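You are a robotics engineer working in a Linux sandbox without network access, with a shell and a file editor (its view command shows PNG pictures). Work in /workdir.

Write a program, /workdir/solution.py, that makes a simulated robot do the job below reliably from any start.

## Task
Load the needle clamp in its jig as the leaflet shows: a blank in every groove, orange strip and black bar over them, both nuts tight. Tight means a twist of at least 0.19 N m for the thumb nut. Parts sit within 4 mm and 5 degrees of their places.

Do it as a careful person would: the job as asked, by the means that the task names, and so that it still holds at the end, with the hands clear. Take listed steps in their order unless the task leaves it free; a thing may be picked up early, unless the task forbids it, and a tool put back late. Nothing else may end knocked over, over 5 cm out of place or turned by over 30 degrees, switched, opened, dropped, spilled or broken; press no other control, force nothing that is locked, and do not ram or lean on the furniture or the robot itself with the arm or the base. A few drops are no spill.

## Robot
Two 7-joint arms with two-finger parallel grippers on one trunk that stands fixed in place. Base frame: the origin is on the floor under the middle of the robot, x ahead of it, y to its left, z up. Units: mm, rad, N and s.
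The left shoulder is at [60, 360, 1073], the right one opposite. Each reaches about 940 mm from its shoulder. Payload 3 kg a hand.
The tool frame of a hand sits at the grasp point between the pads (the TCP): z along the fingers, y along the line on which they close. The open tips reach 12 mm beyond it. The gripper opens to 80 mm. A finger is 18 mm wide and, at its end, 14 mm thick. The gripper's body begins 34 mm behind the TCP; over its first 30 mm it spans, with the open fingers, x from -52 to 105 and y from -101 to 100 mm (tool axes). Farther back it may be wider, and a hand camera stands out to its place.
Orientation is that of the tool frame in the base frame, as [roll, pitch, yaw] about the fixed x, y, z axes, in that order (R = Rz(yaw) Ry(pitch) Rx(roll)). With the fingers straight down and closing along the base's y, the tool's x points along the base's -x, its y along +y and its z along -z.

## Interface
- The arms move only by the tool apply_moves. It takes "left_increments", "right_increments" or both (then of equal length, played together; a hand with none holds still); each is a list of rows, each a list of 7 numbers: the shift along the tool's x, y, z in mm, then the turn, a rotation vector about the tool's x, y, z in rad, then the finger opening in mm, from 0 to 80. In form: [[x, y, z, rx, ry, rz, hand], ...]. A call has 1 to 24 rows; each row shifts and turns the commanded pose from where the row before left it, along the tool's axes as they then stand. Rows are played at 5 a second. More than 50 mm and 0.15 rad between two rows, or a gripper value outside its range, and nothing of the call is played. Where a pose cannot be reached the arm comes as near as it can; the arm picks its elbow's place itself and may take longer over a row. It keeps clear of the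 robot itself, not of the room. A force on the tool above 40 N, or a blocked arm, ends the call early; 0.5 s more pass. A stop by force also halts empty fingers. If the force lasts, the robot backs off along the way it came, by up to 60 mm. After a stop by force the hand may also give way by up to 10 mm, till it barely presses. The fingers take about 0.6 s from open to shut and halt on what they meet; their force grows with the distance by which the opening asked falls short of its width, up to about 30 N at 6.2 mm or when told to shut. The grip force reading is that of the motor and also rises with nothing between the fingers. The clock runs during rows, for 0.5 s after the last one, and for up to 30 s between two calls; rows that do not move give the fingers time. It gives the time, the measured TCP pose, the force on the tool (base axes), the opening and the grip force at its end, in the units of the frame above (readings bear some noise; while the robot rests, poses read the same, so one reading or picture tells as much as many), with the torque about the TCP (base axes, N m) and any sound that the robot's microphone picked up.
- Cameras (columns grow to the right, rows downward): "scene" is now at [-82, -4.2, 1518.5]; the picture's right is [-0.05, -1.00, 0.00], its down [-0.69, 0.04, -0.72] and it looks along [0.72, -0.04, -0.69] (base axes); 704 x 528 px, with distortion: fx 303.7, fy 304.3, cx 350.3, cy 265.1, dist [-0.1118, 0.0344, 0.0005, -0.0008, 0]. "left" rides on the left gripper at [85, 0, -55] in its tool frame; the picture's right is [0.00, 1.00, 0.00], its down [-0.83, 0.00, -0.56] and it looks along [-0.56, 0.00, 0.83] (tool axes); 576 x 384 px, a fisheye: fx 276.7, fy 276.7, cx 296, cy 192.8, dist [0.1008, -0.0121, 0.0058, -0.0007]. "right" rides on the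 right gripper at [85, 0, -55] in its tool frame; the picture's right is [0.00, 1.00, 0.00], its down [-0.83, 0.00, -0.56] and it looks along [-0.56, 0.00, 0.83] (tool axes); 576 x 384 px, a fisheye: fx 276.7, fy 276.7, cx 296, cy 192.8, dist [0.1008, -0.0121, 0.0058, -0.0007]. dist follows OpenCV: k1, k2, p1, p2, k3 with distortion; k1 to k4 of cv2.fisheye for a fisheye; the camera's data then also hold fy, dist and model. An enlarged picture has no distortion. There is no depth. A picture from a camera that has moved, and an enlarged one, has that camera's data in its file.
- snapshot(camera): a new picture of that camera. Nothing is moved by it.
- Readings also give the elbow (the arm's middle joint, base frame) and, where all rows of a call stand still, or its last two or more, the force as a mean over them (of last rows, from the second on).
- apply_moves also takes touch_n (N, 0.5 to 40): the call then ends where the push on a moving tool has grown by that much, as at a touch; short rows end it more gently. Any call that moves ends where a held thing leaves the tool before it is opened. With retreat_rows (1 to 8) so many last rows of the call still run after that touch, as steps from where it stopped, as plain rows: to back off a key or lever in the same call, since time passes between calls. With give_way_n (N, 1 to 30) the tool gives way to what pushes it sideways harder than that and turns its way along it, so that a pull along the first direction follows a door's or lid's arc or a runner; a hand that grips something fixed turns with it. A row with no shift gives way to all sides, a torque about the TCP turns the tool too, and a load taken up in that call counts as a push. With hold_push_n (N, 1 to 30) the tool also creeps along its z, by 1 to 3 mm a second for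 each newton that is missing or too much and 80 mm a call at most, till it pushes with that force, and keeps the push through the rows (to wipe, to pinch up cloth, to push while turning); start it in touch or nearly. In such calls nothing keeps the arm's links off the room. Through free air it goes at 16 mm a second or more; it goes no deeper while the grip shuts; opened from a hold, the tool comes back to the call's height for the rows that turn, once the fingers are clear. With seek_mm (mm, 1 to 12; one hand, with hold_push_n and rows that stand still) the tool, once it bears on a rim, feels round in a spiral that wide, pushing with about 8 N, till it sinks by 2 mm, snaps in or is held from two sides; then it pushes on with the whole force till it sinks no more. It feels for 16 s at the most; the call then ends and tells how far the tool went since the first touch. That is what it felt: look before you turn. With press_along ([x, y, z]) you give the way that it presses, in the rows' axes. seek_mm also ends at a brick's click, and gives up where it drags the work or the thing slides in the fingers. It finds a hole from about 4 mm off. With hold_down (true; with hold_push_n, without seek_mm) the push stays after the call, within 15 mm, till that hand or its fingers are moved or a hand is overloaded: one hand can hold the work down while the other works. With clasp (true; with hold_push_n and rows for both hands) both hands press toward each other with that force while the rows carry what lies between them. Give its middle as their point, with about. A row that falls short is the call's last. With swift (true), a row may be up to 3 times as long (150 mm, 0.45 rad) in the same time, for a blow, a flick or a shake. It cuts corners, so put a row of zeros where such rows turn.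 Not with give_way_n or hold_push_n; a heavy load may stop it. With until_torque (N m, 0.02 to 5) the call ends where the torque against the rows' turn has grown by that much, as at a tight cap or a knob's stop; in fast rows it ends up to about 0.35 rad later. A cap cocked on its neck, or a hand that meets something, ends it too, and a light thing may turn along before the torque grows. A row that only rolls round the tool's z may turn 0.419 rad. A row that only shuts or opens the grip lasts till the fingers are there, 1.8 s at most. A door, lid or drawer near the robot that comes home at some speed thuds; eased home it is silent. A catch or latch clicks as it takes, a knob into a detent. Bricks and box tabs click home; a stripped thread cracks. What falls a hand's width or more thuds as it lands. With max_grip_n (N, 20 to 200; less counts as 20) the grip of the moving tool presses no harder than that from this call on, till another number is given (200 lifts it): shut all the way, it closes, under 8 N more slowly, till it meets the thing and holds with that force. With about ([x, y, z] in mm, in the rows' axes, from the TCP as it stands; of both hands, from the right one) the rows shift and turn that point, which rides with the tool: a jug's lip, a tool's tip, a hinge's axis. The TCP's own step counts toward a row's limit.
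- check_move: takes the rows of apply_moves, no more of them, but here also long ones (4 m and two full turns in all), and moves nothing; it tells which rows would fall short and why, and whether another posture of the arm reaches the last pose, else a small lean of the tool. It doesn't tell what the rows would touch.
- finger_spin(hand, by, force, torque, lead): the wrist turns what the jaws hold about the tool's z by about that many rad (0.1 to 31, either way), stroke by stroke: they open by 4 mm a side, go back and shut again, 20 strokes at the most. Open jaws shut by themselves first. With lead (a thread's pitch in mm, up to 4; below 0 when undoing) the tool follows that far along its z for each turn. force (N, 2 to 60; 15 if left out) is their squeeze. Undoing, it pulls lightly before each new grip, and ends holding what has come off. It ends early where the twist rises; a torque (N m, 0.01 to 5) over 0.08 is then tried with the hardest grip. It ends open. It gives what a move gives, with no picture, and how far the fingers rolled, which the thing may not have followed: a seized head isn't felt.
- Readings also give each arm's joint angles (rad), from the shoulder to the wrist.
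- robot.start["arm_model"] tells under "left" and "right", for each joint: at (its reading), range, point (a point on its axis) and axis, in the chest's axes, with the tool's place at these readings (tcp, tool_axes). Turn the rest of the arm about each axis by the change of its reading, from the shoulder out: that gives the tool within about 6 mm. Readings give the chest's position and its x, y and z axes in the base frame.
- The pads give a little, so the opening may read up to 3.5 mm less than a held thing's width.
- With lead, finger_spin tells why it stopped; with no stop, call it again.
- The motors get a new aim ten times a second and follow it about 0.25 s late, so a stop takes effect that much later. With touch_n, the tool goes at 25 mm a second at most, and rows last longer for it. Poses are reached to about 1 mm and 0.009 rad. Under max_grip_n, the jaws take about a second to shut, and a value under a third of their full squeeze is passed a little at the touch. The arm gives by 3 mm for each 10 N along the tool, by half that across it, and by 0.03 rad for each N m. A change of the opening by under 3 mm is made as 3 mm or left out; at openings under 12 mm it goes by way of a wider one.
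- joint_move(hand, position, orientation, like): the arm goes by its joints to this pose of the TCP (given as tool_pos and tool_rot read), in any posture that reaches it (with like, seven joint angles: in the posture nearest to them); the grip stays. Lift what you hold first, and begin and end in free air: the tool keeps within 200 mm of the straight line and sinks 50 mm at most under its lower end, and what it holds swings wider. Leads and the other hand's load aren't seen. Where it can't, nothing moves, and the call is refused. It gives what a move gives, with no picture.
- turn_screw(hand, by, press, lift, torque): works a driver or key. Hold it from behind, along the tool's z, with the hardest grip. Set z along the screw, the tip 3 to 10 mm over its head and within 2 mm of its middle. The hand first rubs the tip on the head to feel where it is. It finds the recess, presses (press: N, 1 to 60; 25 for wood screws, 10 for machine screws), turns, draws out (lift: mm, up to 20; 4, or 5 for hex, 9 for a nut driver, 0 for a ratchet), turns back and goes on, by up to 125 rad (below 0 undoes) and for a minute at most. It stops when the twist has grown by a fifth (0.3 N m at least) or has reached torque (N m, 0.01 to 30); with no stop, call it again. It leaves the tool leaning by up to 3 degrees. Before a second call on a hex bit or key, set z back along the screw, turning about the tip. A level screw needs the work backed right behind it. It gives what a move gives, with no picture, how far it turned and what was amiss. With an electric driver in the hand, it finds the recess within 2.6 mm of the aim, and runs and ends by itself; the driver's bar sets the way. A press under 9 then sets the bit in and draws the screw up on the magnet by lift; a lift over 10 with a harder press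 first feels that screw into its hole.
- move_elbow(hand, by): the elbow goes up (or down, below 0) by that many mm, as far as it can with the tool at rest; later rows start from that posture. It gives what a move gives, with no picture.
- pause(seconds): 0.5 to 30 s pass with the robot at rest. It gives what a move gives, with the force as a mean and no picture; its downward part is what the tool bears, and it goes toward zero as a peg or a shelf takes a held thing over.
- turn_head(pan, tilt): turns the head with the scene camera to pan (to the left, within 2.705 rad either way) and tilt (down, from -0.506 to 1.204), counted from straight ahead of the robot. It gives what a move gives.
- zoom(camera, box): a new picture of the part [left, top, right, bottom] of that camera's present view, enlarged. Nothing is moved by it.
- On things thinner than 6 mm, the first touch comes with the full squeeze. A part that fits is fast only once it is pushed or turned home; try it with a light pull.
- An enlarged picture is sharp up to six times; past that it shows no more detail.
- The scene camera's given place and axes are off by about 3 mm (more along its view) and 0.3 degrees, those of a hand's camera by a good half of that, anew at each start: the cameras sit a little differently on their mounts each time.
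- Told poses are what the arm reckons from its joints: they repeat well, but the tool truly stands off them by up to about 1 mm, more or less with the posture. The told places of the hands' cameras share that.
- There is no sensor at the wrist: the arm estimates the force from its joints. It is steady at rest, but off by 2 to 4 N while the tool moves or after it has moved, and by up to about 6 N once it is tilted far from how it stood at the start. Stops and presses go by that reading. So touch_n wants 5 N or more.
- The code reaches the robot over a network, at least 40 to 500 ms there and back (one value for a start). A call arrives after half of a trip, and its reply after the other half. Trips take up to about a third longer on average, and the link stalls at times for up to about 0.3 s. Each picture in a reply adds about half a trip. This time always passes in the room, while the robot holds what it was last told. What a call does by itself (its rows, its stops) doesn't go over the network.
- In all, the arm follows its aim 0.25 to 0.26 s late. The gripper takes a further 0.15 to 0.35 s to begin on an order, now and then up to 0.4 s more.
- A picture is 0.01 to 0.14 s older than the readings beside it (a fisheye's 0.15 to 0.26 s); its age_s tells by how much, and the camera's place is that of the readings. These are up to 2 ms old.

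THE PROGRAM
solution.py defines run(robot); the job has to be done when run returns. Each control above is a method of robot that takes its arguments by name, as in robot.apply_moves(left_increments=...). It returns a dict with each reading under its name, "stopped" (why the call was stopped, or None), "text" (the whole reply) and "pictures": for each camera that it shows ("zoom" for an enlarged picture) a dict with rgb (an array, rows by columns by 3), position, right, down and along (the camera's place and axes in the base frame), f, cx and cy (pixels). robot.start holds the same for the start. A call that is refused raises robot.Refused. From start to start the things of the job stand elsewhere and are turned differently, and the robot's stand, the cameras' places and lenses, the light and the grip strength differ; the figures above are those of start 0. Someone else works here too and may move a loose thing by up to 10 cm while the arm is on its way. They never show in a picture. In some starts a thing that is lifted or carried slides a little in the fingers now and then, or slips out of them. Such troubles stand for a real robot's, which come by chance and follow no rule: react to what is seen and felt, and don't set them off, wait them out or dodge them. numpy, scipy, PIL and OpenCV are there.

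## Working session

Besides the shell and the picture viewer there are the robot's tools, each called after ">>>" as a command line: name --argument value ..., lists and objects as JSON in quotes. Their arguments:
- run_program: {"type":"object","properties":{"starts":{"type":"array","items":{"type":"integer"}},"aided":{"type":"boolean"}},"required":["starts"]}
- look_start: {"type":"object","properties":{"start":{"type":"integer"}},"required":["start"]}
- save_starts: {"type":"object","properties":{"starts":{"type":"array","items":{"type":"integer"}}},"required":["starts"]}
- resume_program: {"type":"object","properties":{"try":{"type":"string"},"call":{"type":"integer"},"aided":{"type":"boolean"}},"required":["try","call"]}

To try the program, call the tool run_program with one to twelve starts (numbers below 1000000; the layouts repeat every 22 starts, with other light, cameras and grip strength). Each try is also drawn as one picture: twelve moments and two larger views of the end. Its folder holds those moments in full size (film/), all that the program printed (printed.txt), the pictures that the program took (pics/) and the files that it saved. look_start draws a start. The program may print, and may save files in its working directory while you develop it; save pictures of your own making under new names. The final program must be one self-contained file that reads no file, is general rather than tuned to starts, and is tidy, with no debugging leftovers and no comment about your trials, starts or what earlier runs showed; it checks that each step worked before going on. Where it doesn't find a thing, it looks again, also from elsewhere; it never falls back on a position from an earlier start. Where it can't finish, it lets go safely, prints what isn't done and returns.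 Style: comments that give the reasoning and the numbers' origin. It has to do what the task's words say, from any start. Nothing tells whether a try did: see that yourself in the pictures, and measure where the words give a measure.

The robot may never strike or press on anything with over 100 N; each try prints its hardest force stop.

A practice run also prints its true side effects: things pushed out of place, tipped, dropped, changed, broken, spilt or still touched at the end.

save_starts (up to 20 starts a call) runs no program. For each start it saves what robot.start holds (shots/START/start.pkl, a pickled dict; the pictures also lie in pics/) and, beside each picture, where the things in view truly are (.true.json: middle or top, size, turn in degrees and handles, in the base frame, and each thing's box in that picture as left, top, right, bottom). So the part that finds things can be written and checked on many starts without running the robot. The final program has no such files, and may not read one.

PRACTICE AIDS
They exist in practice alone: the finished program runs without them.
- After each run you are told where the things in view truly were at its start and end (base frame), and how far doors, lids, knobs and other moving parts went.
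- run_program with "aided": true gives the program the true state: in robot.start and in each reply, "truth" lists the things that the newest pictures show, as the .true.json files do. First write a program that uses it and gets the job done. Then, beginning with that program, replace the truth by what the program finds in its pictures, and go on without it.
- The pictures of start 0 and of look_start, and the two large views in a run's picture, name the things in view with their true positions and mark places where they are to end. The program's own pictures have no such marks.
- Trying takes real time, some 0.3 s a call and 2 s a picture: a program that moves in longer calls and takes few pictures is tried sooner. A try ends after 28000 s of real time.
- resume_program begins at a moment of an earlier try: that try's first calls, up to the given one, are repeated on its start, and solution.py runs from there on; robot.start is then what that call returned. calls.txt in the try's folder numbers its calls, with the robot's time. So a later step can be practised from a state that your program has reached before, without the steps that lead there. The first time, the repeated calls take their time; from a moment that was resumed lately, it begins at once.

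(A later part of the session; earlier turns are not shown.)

```bash
cd /workdir && cat src/70_job.py | head -480
```

```text
# ---------------------------------------------------------------------------
# Grasps, in the frame of the part, each list with the best first.
# ---------------------------------------------------------------------------

NUT_OPENING, FALLEN_NUT_OPENING = 38, 31  # a fallen nut may lie close by other things
BLANK_OPENING, BLANK_RELEASE = 10, 7


def flat_opening(name):
    return round(width_of(name) + 11)


@functools.lru_cache(None)
def flat_grasps(name):
    """Ways to hold the jaw, the strip or the bar across its width.

    Near the middle its weight doesn't twist it. The nod lifts the camera, so that a stud or
    a hole comes into view, and, like the cant, brings the wrist nearer to the shoulder.
    """
    middle, thick, heights = {"jaw": (0, 12, [2.0]), "strip": (15, STRIP_THICK, [-1.0, 1.0]),
                              "bar": (15, BAR_THICK, [0.5, 1.2, 3.0])}[name]
    ways = itertools.product((-1, 1), span(105, 15), (10, 20, 27), (0, 2, 4, 7, 10), heights)
    ways = sorted(ways, key=lambda w: 5 * w[0] + abs(w[1] - middle) / 6 + (w[1] / 25) ** 2 + abs(w[2] - 27) / 6 + w[3] + w[4])
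    # The cant lifts one finger, which still needs 3 mm of the part's side.
    ways = [w for w in ways if w[4] + (width_of(name) + FINGER) * np.sin(w[3] * DEG) <= thick - 3]
    return [tips_at(grasp((0, -side * along, 0), 90 * side, nod, -side * cant), height, width_of(name))
            for side, along, nod, cant, height in ways]


@functools.lru_cache(None)
def blank_grasps():
    """Ways to take a blank. A finger is too thick to fit between two of them, so the hand cants
    toward the side that is free. The tips reach as far below its middle as there is room for."""
    ways = itertools.product((-4, 0, 3, -8, -20, -32, 20), (14, 17, 20, 5), (27, 25, 23, 12, 0, -12, -25),
                             (4.5, 3.5, 2.0, 1.0))
    ways = sorted(ways, key=lambda w: abs(w[0] + 4) / 4 + abs(w[1] - 14) / 2 - 3 * w[3]
                  + (abs(w[2] - 27) if w[3] > 3 else abs(w[2])) / 2)
    return [turn(X, -cant * DEG) @ tips_at(grasp((along, 0, 0), 0, -nod), -depth, 0) for along, nod, cant, depth in ways]


@functools.lru_cache(None)
def far_nut_grasps():
    """Ways to take a nut that lies far off: with the fingertips, the hand leaning, its camera on top."""
    ways = itertools.product(span(90, 10), range(5, 50, 5), (0, 3))
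    ways = sorted(ways, key=lambda w: abs(w[0]) / 4 + abs(w[1] - 28) + 6 * w[2])
    return [tips_at(grasp((0, 0, 0), 180 + yaw, nod) @ shift(x=-out, z=-6.5 - out / 2), 2.0, NUT_OPENING)
            for yaw, nod, out in ways]


@functools.lru_cache(None)
def fallen_nut_grasps():
    """Ways to take a nut across its wheel from any side. The hand can lean 50 degrees one way and 35 the other."""
    ways = itertools.product((8, 5), ((0, 6.5), (5, 8), (-5, 8)), (0, 15, -15, 27, -27), span(145, 5), (0, 180))
    return [grasp((0, 0, height), yaw + roll, nod) @ shift(x=-x, z=-z) for height, (x, z), roll, nod, yaw in ways]


# The tips end level with the wheel's underside, so that they stay off the bar when the nut is down.
NUT_GRASP = tips_at(grasp((0, 0, 0), 0), 3.5, NUT_OPENING)


# ---------------------------------------------------------------------------
# The job.
# ---------------------------------------------------------------------------

NUTS = ("nut 0", "nut 1")
TIGHT = 0.19  # N m, as the task asks
DOWN_AT = 1.2  # mm: a nut on the bar shows within 0.6 of it


def in_groove(k):
    return f"blank in groove {k}"


class Job(Bench):
    def __init__(self, robot):
        super().__init__(robot)
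        self.twist = dict.fromkeys(NUTS, 0.0)  # the most that each nut has taken

    def seat(self, name):
        """Where a part belongs, in the jig's frame. The jaw has some play, and the rest go by it."""
        jaw = self.seated.get("jaw", np.eye(4))
        if name == "jaw":
            return np.eye(4)
        if name in NUTS:
            return jaw @ shift(*STUDS[NUTS.index(name)], STRIP_SEAT + STRIP_THICK + BAR_THICK)
        return jaw @ shift(x=STUDS[0, 0], z=STRIP_SEAT + (name == "bar") * STRIP_THICK)

    def put_aside(self, name, grasps, opening, lies=(np.eye(4),)):
        """Move a thing to the free table in front of the jig, into the first of these poses that a hand can give it."""
        in_front = inv(level(self.jig)) @ self.free_spot(name)

        def there(lie):
            return level(self.jig) @ in_front @ lie

        def relief(T):  # a nut is between the fingers; a long part may be in the hand's way itself
            return Relief(self.table, self.things(name) if name in NUTS else {**self.things(), name: T})

        def clear(arm, lie):
            return self.clear_grasp(arm, grasps, opening, [(T, relief(T)) for T in (self.loose[name], there(lie))])

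        ways = [(arm, lie) for lie in lies for arm in self.arms_for(self.loose[name][:3, 3])]
        arm, lie = next((way for way in ways if clear(*way) is not None), ways[0])
        self.take(arm, name, opening, lambda: clear(arm, lie))
        self.set_down(arm, there(lie))
        if shape_of(name) is NUT:
            self.look_again(arm.look(bounds(name, there(lie))), name)

    # -- The jaw, the strip and the bar -------------------------------------

    def note_seated(self, name, T):
        """Count a part as seated if this pose of it is in its place."""
        T = inv(self.jig) @ T
        # The pocket has 2.6 mm of play. A part that has missed it, or a stud, lies 8 mm too high or more.
        if (np.abs(bounds(name, T) - bounds(name, self.seat(name))) < (3, 3, 5)).all():
            self.seated[name] = flat((*T[:2, 3], self.seat(name)[2, 3]), heading(T))
            self.loose.pop(name, None)
        return name in self.seated

    def is_seated(self, name):
        """Find a part, and tell if it lies in its place."""
        self.find(name)
        if name != "jaw" and abs(heading(inv(self.jig) @ self.loose[name])) > np.pi / 2:  # either way round will do
            self.loose[name] = self.loose[name] @ turn(Z, np.pi)
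        return self.note_seated(name, self.loose[name])

    def sits(self, name):
        """Look whether a part lies in its place. With an end on a stud or a block, it shows mm out of line."""
        view = self.overlook(self.right, (self.jig @ self.seat(name))[:3, 3])
        self.register(self.among(view, {name: self.jig @ self.seat(name)}))
        # At this height it can't be off along its length, and the bar's ends hardly show against the jig.
        shape = copy.copy(shape_of(name))
        shape.ends = None
        T, share = refine([self.among(view, self.things("jig"))], shape, self.jig @ self.seat(name), 3, rise=0)
        return share > FOUND and self.note_seated(name, T)

    def flat_grasp(self, name):
        """The best grasp with which the right hand can bring the part to its seat, or None."""
        # The strip and the bar can be let go from higher up: the studs lead them.
        there = raised(self.jig @ self.seat(name), 0 if name == "jaw" else 8)
        ends = [(there, Relief(self.table, {**self.things(), name: there})),
                (self.loose[name], Relief(self.table, self.things()))]
        # Held near an end, it may sag, and its far end is out of sight.
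        grasps = [G for G in flat_grasps(name) if abs(G[1, 3]) < 50]
        return self.clear_grasp(self.right, grasps, flat_opening(name), ends)

    def see_held(self, arm):
        """Find the held part and the jig in one picture, so that the camera's own errors drop out.

        Gives the part's pose. It can slide and turn between the pads.
        """
        view, shape, spread = arm.look(), shape_of(arm.load), [1, 3, 2, 0.04, 0.03, 0.01]
        T, share = fit([view], shape, view.hand @ arm.held, spread, 2.0)
        if share < SURE:
            slid = search([view], shape, view.hand @ arm.held, grid_moves(y=(12, 1), z=(8, 1), rx=(0.2, 0.0125)), 0.7)
            T, share = max((T, share), fit([view], shape, slid, spread, 2.0), key=lambda found: found[1])
        if share < FOUND:
            raise Mishap(f"the {arm.load} has shifted in the fingers")
        arm.held = inv(view.hand) @ T
        self.register(self.among(view, {arm.load: T}))
        return T

    def set_flat(self, arm):
        """Carry the part over its seat, line it up by eye, lower it and let go."""
        name, misses = arm.load, 0
        # It hovers 7 mm over what it has to find: the pocket's blocks or the studs.
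        hover = (8 if name == "jaw" else STUD_TOP) + 7 - self.seat(name)[2, 3]
        self.travel(arm, raised(self.jig @ self.seat(name) @ inv(arm.held), hover))
        for _ in range(2 * TRIES):
            T = self.see_held(arm)
            # A tilt about its length is the hand's cant, which is needed to reach.
            seat = self.jig @ self.seat(name)
            seat = seat @ turn(Y, rotvec(inv(seat) @ T)[1])
            goal = seat @ inv(T) @ arm.pose
            off = np.abs(bounds(name, raised(seat, hover)) - bounds(name, T)).max(0)
            if misses == 2 or off[2] > 20 or not arm.reaches(raised(goal, -4) @ shift(z=-4)):
                break
            arm.correct(raised(goal, hover))
            if (off > (1.0, 1.0, 3.0)).any():
                continue
            if name != "jaw":  # the far finger has to stay over the jaw's teeth, which are 20 mm high
                goal = max(goal, tips_at(goal, self.jig[2, 3] + 21, arm.width), key=lambda G: G[2, 3])
            # The lead-ins rub with a few N, so it takes a little more to count as a touch.
            arm.feel(raised(arm.aim, goal[2, 3] - arm.pose[2, 3] - (2 if name == "jaw" else 0)), TOUCH + 2)
            if arm.pose[2, 3] < goal[2, 3] + 3:
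                self.missing[name] = self.jig @ self.seat(name)
                arm.open()
                arm.rise(70)
                return
            misses += 1
            arm.rise(goal[2, 3] + hover - arm.pose[2, 3])
        raise Mishap(f"the {name} won't go into its place as it is held")

    def install(self, name):
        """Bring the jaw, the strip or the bar from where it lies to its place, and look that it is there."""
        if self.is_seated(name):
            return
        if self.flat_grasp(name) is None:
            self.put_aside(name, flat_grasps(name), flat_opening(name))
        self.take(self.right, name, flat_opening(name), lambda: self.flat_grasp(name))
        self.set_flat(self.right)
        if not self.sits(name):
            raise Mishap(f"the {name} doesn't lie in its place")
        del self.missing[name]

    # -- The blanks ---------------------------------------------------------

    def groove(self, k):
        return self.jig @ self.seated["jaw"] @ pose(BLANK_SEAT + Y * GROOVES[k])

    def empty_grooves(self):
        return [k for k in range(len(GROOVES)) if in_groove(k) not in self.seated]

    def gleams_in(self, view, k):
        # The stretch between the comb and the jaw has the dark plate behind it.
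        return gleam(view, self.groove(k), -42, 5) > GLEAMS

    def inspect_grooves(self, arm):
        """Look which grooves have a blank. From two sides, one that lies too high shows out of line."""
        filled = np.ones(len(GROOVES), bool)
        for side in (arm.sign, -arm.sign):
            view = self.overlook(arm, apply(self.jig, (-37, 90 * side, 0)))
            self.register(view)
            filled &= [self.gleams_in(view, k) for k in range(len(GROOVES))]
        for k in range(len(GROOVES)):
            self.seated.pop(in_groove(k), None)
            if filled[k]:
                self.seated[in_groove(k)] = inv(self.jig) @ self.groove(k)

    def release_pose(self, arm, k, held, relief):
        """Where the hand lets a blank go over groove k: as low as the neighbours allow. None if nowhere."""
        ways = []
        for cant in (27, 24, 21, 18, 12, 6, 0):
            goal = self.groove(k) @ turn(X, -cant * DEG) @ inv(unrolled(held, -Z))
            drop = max(0.8, 0.5 - relief.gap(apply(goal, hand_cloud(BLANK_RELEASE))))
            # The teeth are 8 mm high, and lead it from about there.
            if drop < 12 and arm.reaches(goal) and arm.reaches(raised(goal, 40)):
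                ways.append((drop + cant / 20, raised(goal, drop)))
        return min(ways, key=lambda way: way[0])[1] if ways else None

    def blank_grasp(self, arm, name, k):
        """The hand's pose for taking this blank to groove k, or None."""
        T, relief = self.things()[name], Relief(self.table, self.things(name))
        for G in blank_grasps():
            if self.clear_grasp(arm, [G], BLANK_OPENING, [(T, relief)]) is not None \
                    and self.release_pose(arm, k, inv(G), relief) is not None:
                return T @ G
        return None

    def take_blank(self, arm, name, k):
        """Pick a blank up: one of the pallet's stock, or one that lies loose."""
        def plan(name):
            goal = self.blank_grasp(arm, name, k)
            if goal is None:
                raise Mishap("there is no room to take the next blank")
            return goal

        arm.opening, arm.closed = BLANK_OPENING, False
        self.travel(arm, raised(plan(name), 35))
        view = arm.look()
        if name in self.stock:
            self.look_again(view, "pallet")
            self.loose["blank"] = self.loose["pallet"] @ self.stock.pop(name)
        was = self.missing["blank"] = self.loose.pop("blank")
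        T, share = refine_blank(view, was, 12 if name == "blank" else 5)
        if share < FOUND:
            raise Mishap("the next blank is not where it should be")
        self.loose["blank"] = unrolled(T)
        self.grab(arm, "blank", plan("blank"))

    def set_blank(self, arm, k):
        """Carry the blank to groove k, let it go there, and look that it lies in it."""
        def plan():
            goal = self.release_pose(arm, k, arm.held, Relief(self.table, self.things()))
            if goal is None:
                raise Mishap("the blank can't be put into its groove as it is held")
            return goal

        # From this height its near end shows against the dark plate, and tells if it has slid.
        self.travel(arm, raised(plan(), 25))
        view = arm.look()
        self.register(self.among(view, {"blank": view.hand @ arm.held}))
        T, share = refine_blank(view, view.hand @ arm.held, 10)
        if share > FOUND:
            arm.held = arm.held @ shift(x=(inv(view.hand @ arm.held) @ T)[0, 3])
        goal = plan()
        arm.correct(raised(goal, 12))
        if arm.feel(goal @ inv(arm.pose) @ arm.aim) and arm.pose[2, 3] > goal[2, 3] + 4:
            raise Mishap("the blank met something on its way into the groove")
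        self.missing["blank"] = self.groove(k)
        arm.open(BLANK_RELEASE)
        arm.rise(40)
        view = arm.look()
        self.register(view)
        if not self.gleams_in(view, k):
            raise Mishap("the blank doesn't lie in its groove")
        self.seated[in_groove(k)] = inv(self.jig) @ self.groove(k)
        del self.missing["blank"]

    def load_blank(self):
        """Fill the first empty groove. Both rows are worked from one end, so the hand has a free side to cant to."""
        if "blank" in self.missing and "blank" not in self.loose:
            # One that has gone astray may lie in the way of the others, or in a groove after all.
            self.inspect_grooves(self.left)
            if len(self.empty_grooves()) > len(self.stock):
                self.find_over(self.missing["blank"][:3, 3], "blank")
            self.missing.pop("blank", None)
        if not self.empty_grooves():
            return
        name = "blank" if "blank" in self.loose or not self.stock else list(self.stock)[-1]
        self.find("pallet" if name in self.stock else name)
        k = self.empty_grooves()[0]
        arm = self.left if self.blank_grasp(self.left, name, k) is not None else self.right
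        self.take_blank(arm, name, k)
        self.set_blank(arm, k)

    def cover_blanks(self):
        """See to it that each groove has its blank, and only then lay the strip over them."""
        if self.is_seated("strip"):
            return
        # Dropped on the jig, it may hide the blanks, or be in their way if some are still to go in.
        x, y, _ = apply(inv(self.jig) @ self.loose["strip"], underside("strip")).T
        if ((x > -115) & (x < (30 if self.empty_grooves() else -30)) & (np.abs(y) < 100)).any():
            self.put_aside("strip", flat_grasps("strip"), flat_opening("strip"))
            self.inspect_grooves(self.left)
        for _ in self.empty_grooves():
            self.persist(self.load_blank)
        self.inspect_grooves(self.left)
        if self.empty_grooves():
            raise Mishap("a groove is without its blank")
        self.install("strip")

    # -- The nuts -----------------------------------------------------------

    def spinner(self, name):
        """The arm that can stand most nearly upright over this nut's stud, and its pose there."""
        place = apply(self.jig @ self.seat(name), NUT_GRASP[:3, 3])
        for lean in np.arange(0, 8, 0.5) * DEG:
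            for arm in self.arms_for(place):
                T = pointing(place, 0, lean * unit((place - arm.shoulder)[:2]))
                if arm.reaches(T):
                    return arm, T
        raise Stuck("a stud is out of reach")

    def nut_grasp(self, arm, name, grasps, things):
        T = self.loose[name]
        return None if tilt(T) > LEVEL else self.clear_grasp(arm, grasps, NUT_OPENING, [(T, Relief(self.table, things))])

    def stand_up(self, name):
        """Turn a nut that has fallen over back onto its boss, or from its back onto its rim for a start."""
        other = NUTS[1 - NUTS.index(name)]
        near = other in self.loose and norm((self.loose[other] - self.loose[name])[:3, 3]) < 55
        if near and tilt(self.loose[other]) < LEVEL:
            self.put_aside(other, far_nut_grasps(), NUT_OPENING)  # it is where a finger has to go
        if tilt(self.loose[name]) > 170 * DEG:
            self.loose[name] = flat(self.loose[name][:3, 3]) @ turn(X, np.pi)
        # Let go 3 mm over the table and up to 15 degrees short, it falls the rest of the way.
        lies = [turn(Z, yaw * DEG) @ turn(Y, lie * DEG) for lie in (0, 15, 90, 100) for yaw in (180, 0, 90, -90)]
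        lies = [raised(T, 3 - bounds(name, T)[:, 2].min()) for T in lies]
        self.put_aside(name, fallen_nut_grasps(), FALLEN_NUT_OPENING, lies)

    def fetch_nut(self, name):
        """Bring a nut to where it can be taken from straight above, unless it is there or on its stud."""
        if name in self.seated:
            return
        self.find(name)
        off = (inv(self.jig @ self.seat(name)) @ self.loose[name])[:2, 3]
        if "bar" in self.seated and norm(off) < 4 and tilt(self.loose[name]) < 15 * DEG:
            self.seated[name] = raised(self.seat(name), STUD_OUT - NUT_BORE)
            del self.loose[name]
            return
        for _ in range(TRIES):
            if self.nut_grasp(self.spinner(name)[0], name, [NUT_GRASP], self.things()) is not None:
                return
            if tilt(self.loose[name]) > LEVEL:
                self.stand_up(name)
            else:
                self.put_aside(name, far_nut_grasps(), NUT_OPENING)
        raise Mishap(f"{name} can't be brought within reach")

    def fetch_nut_early(self, name):
        """Fetch a nut now if the clamp will stand in the hand's way to it later."""
        self.find(name)
        later = {**self.things(), **{part: self.jig @ self.seat(part) for part in ("jaw", "strip", "bar")}}
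        now, then = (self.nut_grasp(self.right, name, far_nut_grasps(), things) for things in (self.things(), later))
        if now is not None and then is None:
            self.fetch_nut(name)

    def see_nut(self, arm, name, near, rise):
        """Find a nut and its stud in one picture. Gives the nut's place in the frame of its seat."""
        view = arm.look()
        T, share = refine([view], NUT, near, 3, rise)
        if share < FOUND:
            raise Mishap(f"{name} doesn't show as it should")
        self.register(self.among(view, {"nut": T}))
        return (inv(self.jig @ self.seat(name)) @ T)[:3, 3]

    def start_nut(self, name):
        """Take a nut, line it up with its stud by eye, set it over the stud's tip and give it two turns."""
        arm, upright = self.spinner(name)
        self.take(arm, name, NUT_OPENING, lambda: self.nut_grasp(arm, name, [NUT_GRASP], self.things()))
        self.travel(arm, raised(upright, STUD_OUT + 17))
        for _ in range(2 * TRIES):
            place = self.see_nut(arm, name, arm.pose @ arm.held, 2.0)
            off = -self.jig[:3, :3] @ (place * (1, 1, 0))
            # Friction makes the arm overshoot small steps, so it gets a little less than the whole.
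            arm.move(shift(*0.8 * off[:2]) @ arm.aim)
            if norm(off) < 1.0:
                start = arm.pose[2, 3]
                arm.feel(raised(arm.aim, STUD_OUT - NUT_BORE - 4 - place[2]))
                if place[2] + arm.pose[2, 3] - start < STUD_OUT - NUT_BORE + 2:
                    self.seated[name] = raised(self.seat(name), STUD_OUT - NUT_BORE - 2)
                    arm.spin(2)
                    return
                arm.rise(start - arm.pose[2, 3])
        raise Mishap(f"{name} won't go over its stud")

    def nut_height(self, name):
        """Look how high over the bar a nut stands on its stud."""
        arm, upright = self.spinner(name)
        arm.opening, arm.closed = NUT_OPENING, False
        self.travel(arm, raised(upright, 25))
        self.missing[name] = self.jig @ self.seated.pop(name)
        height = max(self.see_nut(arm, name, self.missing[name], 4.0)[2], 0)
        self.seated[name] = raised(self.seat(name), height)
        del self.missing[name]
        return height

    def straddle(self, name):
        """Lower the open fingers round a nut on its stud. Gives the arm."""
        arm, upright = self.spinner(name)
        goal = raised(upright, self.seated[name][2, 3] - self.seat(name)[2, 3])
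        if arm.feel(goal) and arm.pose[2, 3] > goal[2, 3] + 3:
            raise Mishap(f"the fingers met something on their way to {name}")
        return arm

    def run_down(self, name):
        """Screw a nut down onto the bar: a mm for each turn, and half a turn more."""
        self.fetch_nut(name)
        if name not in self.seated:
            self.start_nut(name)
        height = self.nut_height(name)
        for _ in range(TRIES):
            # The hand wanders off the nut by about a mm in 2.5 turns, and is then centred anew.
            turns = min(height + 0.5, 2.5)
            hard = self.straddle(name).spin(turns)
            before, height = height, self.nut_height(name)
            if height < DOWN_AT and (hard or turns > before):
                return
            if height > DOWN_AT and before - height < turns / 3:
                self.straddle(name).spin(-1)  # a turn back lets a thread that has run askew drop in
                break
        raise Mishap(f"{name} doesn't go down its thread")

    def wring(self, arm):
        """Turn the nut on with the hardest grip, till the pads slip. Gives the twist that it took."""
        # The wrist's own friction adds about 0.1 N m to the reading, so it first rolls the same way, empty.
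        arm.move(arm.aim @ turn(Z, -45 * DEG))
        idle = arm.twists(15).mean()
        arm.shut()
        # A nut that is down is tight 20 degrees later, and the pads' hold on its knurl peaks every 30.
        twists = arm.twists(30) - idle
        arm.open()
        # Each step's reading is off by some 0.06 N m, and a peak is five steps wide.
        return np.convolve(twists, np.ones(5) / 5, "valid").max()

    def tighten(self, name):
        for _ in range(TRIES):
            if name not in self.seated or self.nut_height(name) > DOWN_AT:
                self.run_down(name)
            arm = self.straddle(name)
            self.twist[name] = max(self.twist[name], self.wring(arm))
            if self.twist[name] > TIGHT + 0.02:  # that much is for the scatter that is left
                return
            arm.spin(1)

    # -- The whole ----------------------------------------------------------

    def work(self):
        self.persist(self.survey)
        for name in NUTS:
```

```bash
cd /workdir && sed -n 476,520p src/70_job.py && cat src/50_arm.py && cat src/10_geometry.py
```

```text
    # -- The whole ----------------------------------------------------------

    def work(self):
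        self.persist(self.survey)
        for name in NUTS:
            self.persist(self.fetch_nut_early, name)
        self.persist(self.install, "jaw")
        self.persist(self.cover_blanks)
        self.persist(self.install, "bar")
        # Both nuts are run down before either gets its last twist, so that the bar presses evenly.
        for step, names in ((self.fetch_nut, NUTS), (self.run_down, NUTS), (self.tighten, NUTS[::-1])):
            for name in names:
                self.persist(step, name)
        self.persist(self.inspect_grooves, self.right)  # this fits the jaw, the strip and the bar, too

    def stand_back(self):
        for arm in (self.left, self.right):
            self.park(arm)

    def undone(self):
        parts = ["jaw", *map(in_groove, range(len(GROOVES))), "strip", "bar", *NUTS]
        return [f"{name} is not in place" for name in parts if name not in self.seated] \
            + [f"{name} is not tight" for name in NUTS if self.twist[name] < TIGHT]


def run(robot):
    job = Job(robot)
    for stage in (job.work, functools.partial(job.persist, job.stand_back)):
        try:
            stage()
        except Stuck as stuck:
            print(f"Stopped: {stuck}.")
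    if job.undone():
        print(f"Not done: {'; '.join(job.undone())}.")
    else:
        print("The clamp is loaded. The nuts took {:.2f} and {:.2f} N m.".format(*job.twist.values()))
# ---------------------------------------------------------------------------
# The arms.
# ---------------------------------------------------------------------------

DOWN = turn(Y, np.pi)
MOUNT = placed(turn(Y, -34.2 * DEG) @ turn(Z, np.pi / 2), CAMERA)  # the camera, as the robot tells it
TOUCH = 7.0  # N: clear of the 2 to 4 N by which the force reading drifts


class Mishap(Exception):
    """A step went wrong and is worth another try; the text says what happened."""


class Stuck(Exception):
    """The job can't go on; the text says why."""


def pointing(place, yaw, lean=(0.0, 0.0)):
    """A hand's pose: fingers down, turned by yaw, the tips then leaning toward `lean` by its length.

    At yaw 0 the camera is on the robot's side and the fingers close along y.
    """
    return pose(place, (lean[1], -lean[0], 0)) @ turn(Z, yaw) @ DOWN


class Arm:
    def __init__(self, robot, side):
        self.robot, self.side, self.reply = robot, side, robot.start
        self.sign = 1 if side == "left" else -1
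        self.shoulder = np.add(robot.start["chest position"], robot.start["arm_model"][side]["point"][0])
        self.opening, self.closed = 80.0, False  # how wide the fingers stand unless they are shut
        self.load = None  # the name of what they hold
        self.held = self.source = None  # its pose in the tool's frame, and the pose it was taken from
        self.lens = robot.start["pictures"][side]
        # Readings and pictures disagree on the hand's place by a steady mm or so; the pictures count.
        self.offset = (View(self.lens).T @ inv(MOUNT))[:3, 3] - self.reply[side + "_tool_pos"]
        self.aim = self.pose  # the commanded pose, as far as it is known
        self.fix = np.eye(4)

    @property
    def pose(self):
        angles = Rotation.from_euler("xyz", self.reply[self.side + "_tool_rot"])
        return pose(self.reply[self.side + "_tool_pos"] + self.offset, angles.as_rotvec())

    @property
    def width(self):
        return self.reply[self.side + "_grip_width"]

    @property
    def wound(self):
        """How far the upper arm is rolled. Trips close by the shoulder wind it up, toward its stop."""
        return abs(self.reply[self.side + "_joint angles"][2])

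    @property
    def holds(self):
        """Whether the load is still there: without it the fingers shut. The thinnest, a blank, reads 1.7 mm."""
        return self.load is not None and self.width > width_of(self.load) / 4

    def posture(self, T):
        """The pose's yaw, as the last joint has to get there, its lean, and how far it is within reach (mm).

        From the arm's model: the wrist lies 207 mm behind the TCP and 88 mm aside, toward the
        shoulder, and can be 719 mm from that. The last joint goes 164 degrees either way from
        a middle that lies 45 degrees off the arm's plane.
        """
        lean = unit(T[:2, 2]) * np.arccos(np.clip(-T[2, 2], -1, 1))
        upright = inv(pose(turn=(lean[1], -lean[0], 0)))
        x, y, z = apply(upright, T[:3, 3] - 207 * T[:3, 2] - self.shoulder)
        middle = np.arctan2(y, x) - self.sign * 45 * DEG
        roll = wrap(heading(upright @ T @ DOWN) - middle)
        spare = min(719 - np.hypot(np.hypot(x, y) - 88, z), 50 * (160 * DEG - abs(roll)))
        return middle + roll, lean, spare

    def reaches(self, T):
        # 4 mm are kept in hand for the corrections made by eye. A hand that leans further lies on the table.
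        return T[2, 2] < -np.cos(55 * DEG) and self.posture(T)[2] > 4

    def path(self, start, goal, step):
        """Poses a row apart; the hand turns the way round that its last joint allows."""
        (yaw0, lean0, _), (yaw1, lean1, _) = self.posture(start), self.posture(goal)
        way = goal[:3, 3] - start[:3, 3]
        n = int(max(norm(way) / step, (abs(yaw1 - yaw0) + norm(lean1 - lean0)) / 0.14)) + 1
        return [pointing(start[:3, 3] + t * way, yaw0 + t * (yaw1 - yaw0), lean0 + t * (lean1 - lean0))
                for t in np.arange(1, n + 1) / n]

    def play(self, poses, **options):
        """Play one row for each pose. True if they ended early, at a touch that was asked for."""
        steps = [inv(a) @ b for a, b in zip([self.aim] + poses, poses)]
        rows = [[*map(float, (*d[:3, 3], *rotvec(d), 0 if self.closed else self.opening))] for d in steps]
        self.reply = self.robot.apply_moves(**{self.side + "_increments": rows}, **options)
        stopped = self.reply["stopped"]
        # Friction leaves the hand half a mm off its aim, now this way, now that; so the
        # reading corrects the aim only by degrees, unless the rows were cut short.
        off = inv(poses[-1]) @ self.pose
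        arrived = not stopped and norm(off[:3, 3]) < 5 and norm(rotvec(off)) < 0.05
        self.aim = poses[-1] @ pose(off[:3, 3] / 4, rotvec(off) / 4) if arrived else self.pose
        if self.load and not self.holds:
            raise Mishap(f"the {self.load} slipped out of the {self.side} hand")
        if not (arrived or stopped and "touch_n" in options):
            raise Mishap(f"the {self.side} hand didn't get where it was sent ({stopped or 'it fell short'})")
        return not arrived

    def move(self, *goals, step=45.0, **options):
        """Go through these poses. True if that ended early, at a touch that was asked for."""
        poses = [self.aim]
        for goal in goals:
            # A still row at each corner, which the arm would cut otherwise.
            poses += self.path(poses[-1], goal, step) + [goal]
        return any(self.play(poses[i:i + 24], **options) for i in range(1, len(poses), 24))

    def feel(self, goal, force=TOUCH):
        """Go there slowly, and stop at a touch. True if there was one."""
        # At 7.5 mm a second the arm's lag takes it 2 mm further, which adds some 13 N at the worst.
        return self.move(goal, step=1.5, touch_n=force)

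    def rise(self, by, step=45.0):
        self.move(raised(self.aim, by), step=step)

    def correct(self, goal):
        """Shift the aim by what the hand is off this pose."""
        self.move(goal @ inv(self.pose) @ self.aim)

    def shut(self):
        self.closed = True
        self.play([self.aim])

    def open(self, opening=None):
        self.opening, self.closed, self.load = opening or self.opening, False, None
        self.play([self.aim])

    def spin(self, turns):
        """Turn the nut between the fingers, stroke by stroke. True if it turned hard."""
        # The thread is M6, of 1 mm pitch. Short of 0.3 N m, the twist is lost in the reading's scatter.
        self.load = None
        self.reply = self.robot.finger_spin(hand=self.side, by=float(2 * np.pi * turns), lead=float(np.sign(turns)),
                                            torque=0.3)
        self.aim, self.closed = self.pose, False
        return bool(self.reply["stopped"])

    def twists(self, steps):
        """Roll the hand clockwise, 2 degrees at a time. Gives the torque against it after each step."""
        torques = []
        for _ in range(steps):
            self.play([self.aim @ turn(Z, 2 * DEG)])
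            torques.append(self.reply[self.side + "_ft_torque"][2])
        return np.array(torques)

    def unwind(self):
        """Set the upper arm's roll back, with the hand where it is. It needs free air all round."""
        like = [0.0 if i % 2 == 0 else angle for i, angle in enumerate(self.reply[self.side + "_joint angles"])]
        self.reply = self.robot.joint_move(hand=self.side, position=self.reply[self.side + "_tool_pos"],
                                           orientation=self.reply[self.side + "_tool_rot"], like=like)
        self.aim = self.pose

    def view(self, picture):
        view = View(picture, self.fix)
        view.hand = view.T @ inv(MOUNT @ self.fix)
        view.screens.append((view.hand, [planes(c) for c in hand_corners(self.width)[:8]]))
        return view

    def look(self, points=None):
        """A picture from the hand's camera, enlarged around the points if some are given."""
        if points is not None:
            whole = View(self.lens)
            whole.T = self.pose @ MOUNT @ self.fix
            pixels = whole.project(np.reshape(points, (-1, 3)))
            # Enlarging shows more up to six times, which is a box of 96 px.
            half = np.clip(np.ptp(pixels, axis=0).max() / 2 + 8, 48, whole.size.min() / 2)
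            middle = np.clip((pixels.min(0) + pixels.max(0)) / 2, half, whole.size - half)
            if half < 150:
                corners = [int(c) for c in (*(middle - half), *(middle + half))]
                return self.view(self.robot.zoom(camera=self.side, box=corners)["pictures"]["zoom"])
        return self.view(self.robot.snapshot(camera=self.side)["pictures"][self.side])

    def calibrate(self):
        """Find how the camera really sits on the hand, from where the pads show in its picture."""
        picture = self.lens
        for opening in (60, 40, 80):
            view, pads = View(picture), pad_shape(self.width)
            told = view.T @ inv(MOUNT)
            seen = search([view], pads, told, grid_moves(x=(6, 0.5), y=(5, 0.5), z=(6, 0.5)), 0.3)
            seen, share = fit([view], pads, seen, [3, 3, 3, 0.003, 0.003, 0.003], 0.8)
            if share > 0.8:
                self.fix = inv(MOUNT) @ inv(seen) @ view.T
                return
            self.open(opening)
            picture = self.robot.snapshot(camera=self.side)["pictures"][self.side]
        raise Stuck(f"the {self.side} camera doesn't show the fingers")


import copy
import functools
import itertools

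import cv2
import numpy as np
from scipy.optimize import linprog
from scipy.spatial import ConvexHull
from scipy.spatial.transform import Rotation

# ---------------------------------------------------------------------------
# Geometry. A pose is a 4 x 4 matrix; lengths are mm, angles rad.
# ---------------------------------------------------------------------------

X, Y, Z = np.eye(3)
DEG = np.pi / 180
inv = np.linalg.inv
norm = np.linalg.norm


def unit(v):
    return v / np.maximum(norm(v, axis=-1, keepdims=True), 1e-9)


def pose(place=(0, 0, 0), turn=(0, 0, 0)):
    """The pose with this place and this rotation vector."""
    T = np.eye(4)
    T[:3, :3] = Rotation.from_rotvec(np.asarray(turn, float)).as_matrix()
    T[:3, 3] = place
    return T


def shift(x=0.0, y=0.0, z=0.0):
    return pose((x, y, z))


def turn(axis, angle):
    return pose(turn=np.asarray(axis) * angle)


def apply(T, points):
    return np.asarray(points, float) @ T[:3, :3].T + T[:3, 3]


def rotvec(T):
    return Rotation.from_matrix(T[:3, :3]).as_rotvec()


def placed(T, place):
    """T's orientation at another place."""
    T = T.copy()
    T[:3, 3] = place
    return T


def heading(T):
    return np.arctan2(T[1, 0], T[0, 0])


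def tilt(T):
    return np.arccos(np.clip(T[2, 2], -1, 1))


def flat(place, yaw=0.0):
    """The pose of a thing that lies level."""
    return pose(place, Z * yaw)


def level(T):
    return flat(T[:3, 3], heading(T))


def raised(T, by):
    return shift(z=by) @ T


def unrolled(T, up=Z):
    """T, rolled about its x axis till its z axis points up as far as it can."""
    return T @ turn(X, np.arctan2(-T[:3, 1] @ up, T[:3, 2] @ up))


def wrap(angle, period=2 * np.pi):
    return (angle + period / 2) % period - period / 2


def span(limit, step):
    """Steps from -limit to limit, zero among them."""
    n = int(round(limit / step))
    return np.arange(-n, n + 1) * step


def box(xs, ys, zs):
    return np.array(list(itertools.product(xs, ys, zs)), float)


def drum(x, y, radius, zs):
    """The corners of an upright, twelve-sided cylinder."""
    return np.array([(x + radius * np.cos(a), y + radius * np.sin(a), z)
                     for a in np.arange(12) * np.pi / 6 for z in zs])


def planes(corners):
    """The faces of a convex solid, as rows (outward normal, offset)."""
    return np.unique(np.round(ConvexHull(corners).equations, 6), axis=0)


def hidden(eye, points, solids, margin):
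    """Which points lie behind one of the solids, each grown by the margin."""
    rays = points - eye
    out = np.zeros(len(points), bool)
    for faces in solids:
        gap = faces[:, :3] @ eye + faces[:, 3] - margin
        rate = rays @ faces[:, :3].T
        at = -gap / np.where(np.abs(rate) < 1e-9, 1e-9, rate)
        enter = np.where(rate <= -1e-9, at, 0).max(1)
        leave = np.where(rate > -1e-9, at, 1).min(1)
        out |= np.maximum(enter, 0) < np.minimum(leave, 1)
    return out
```

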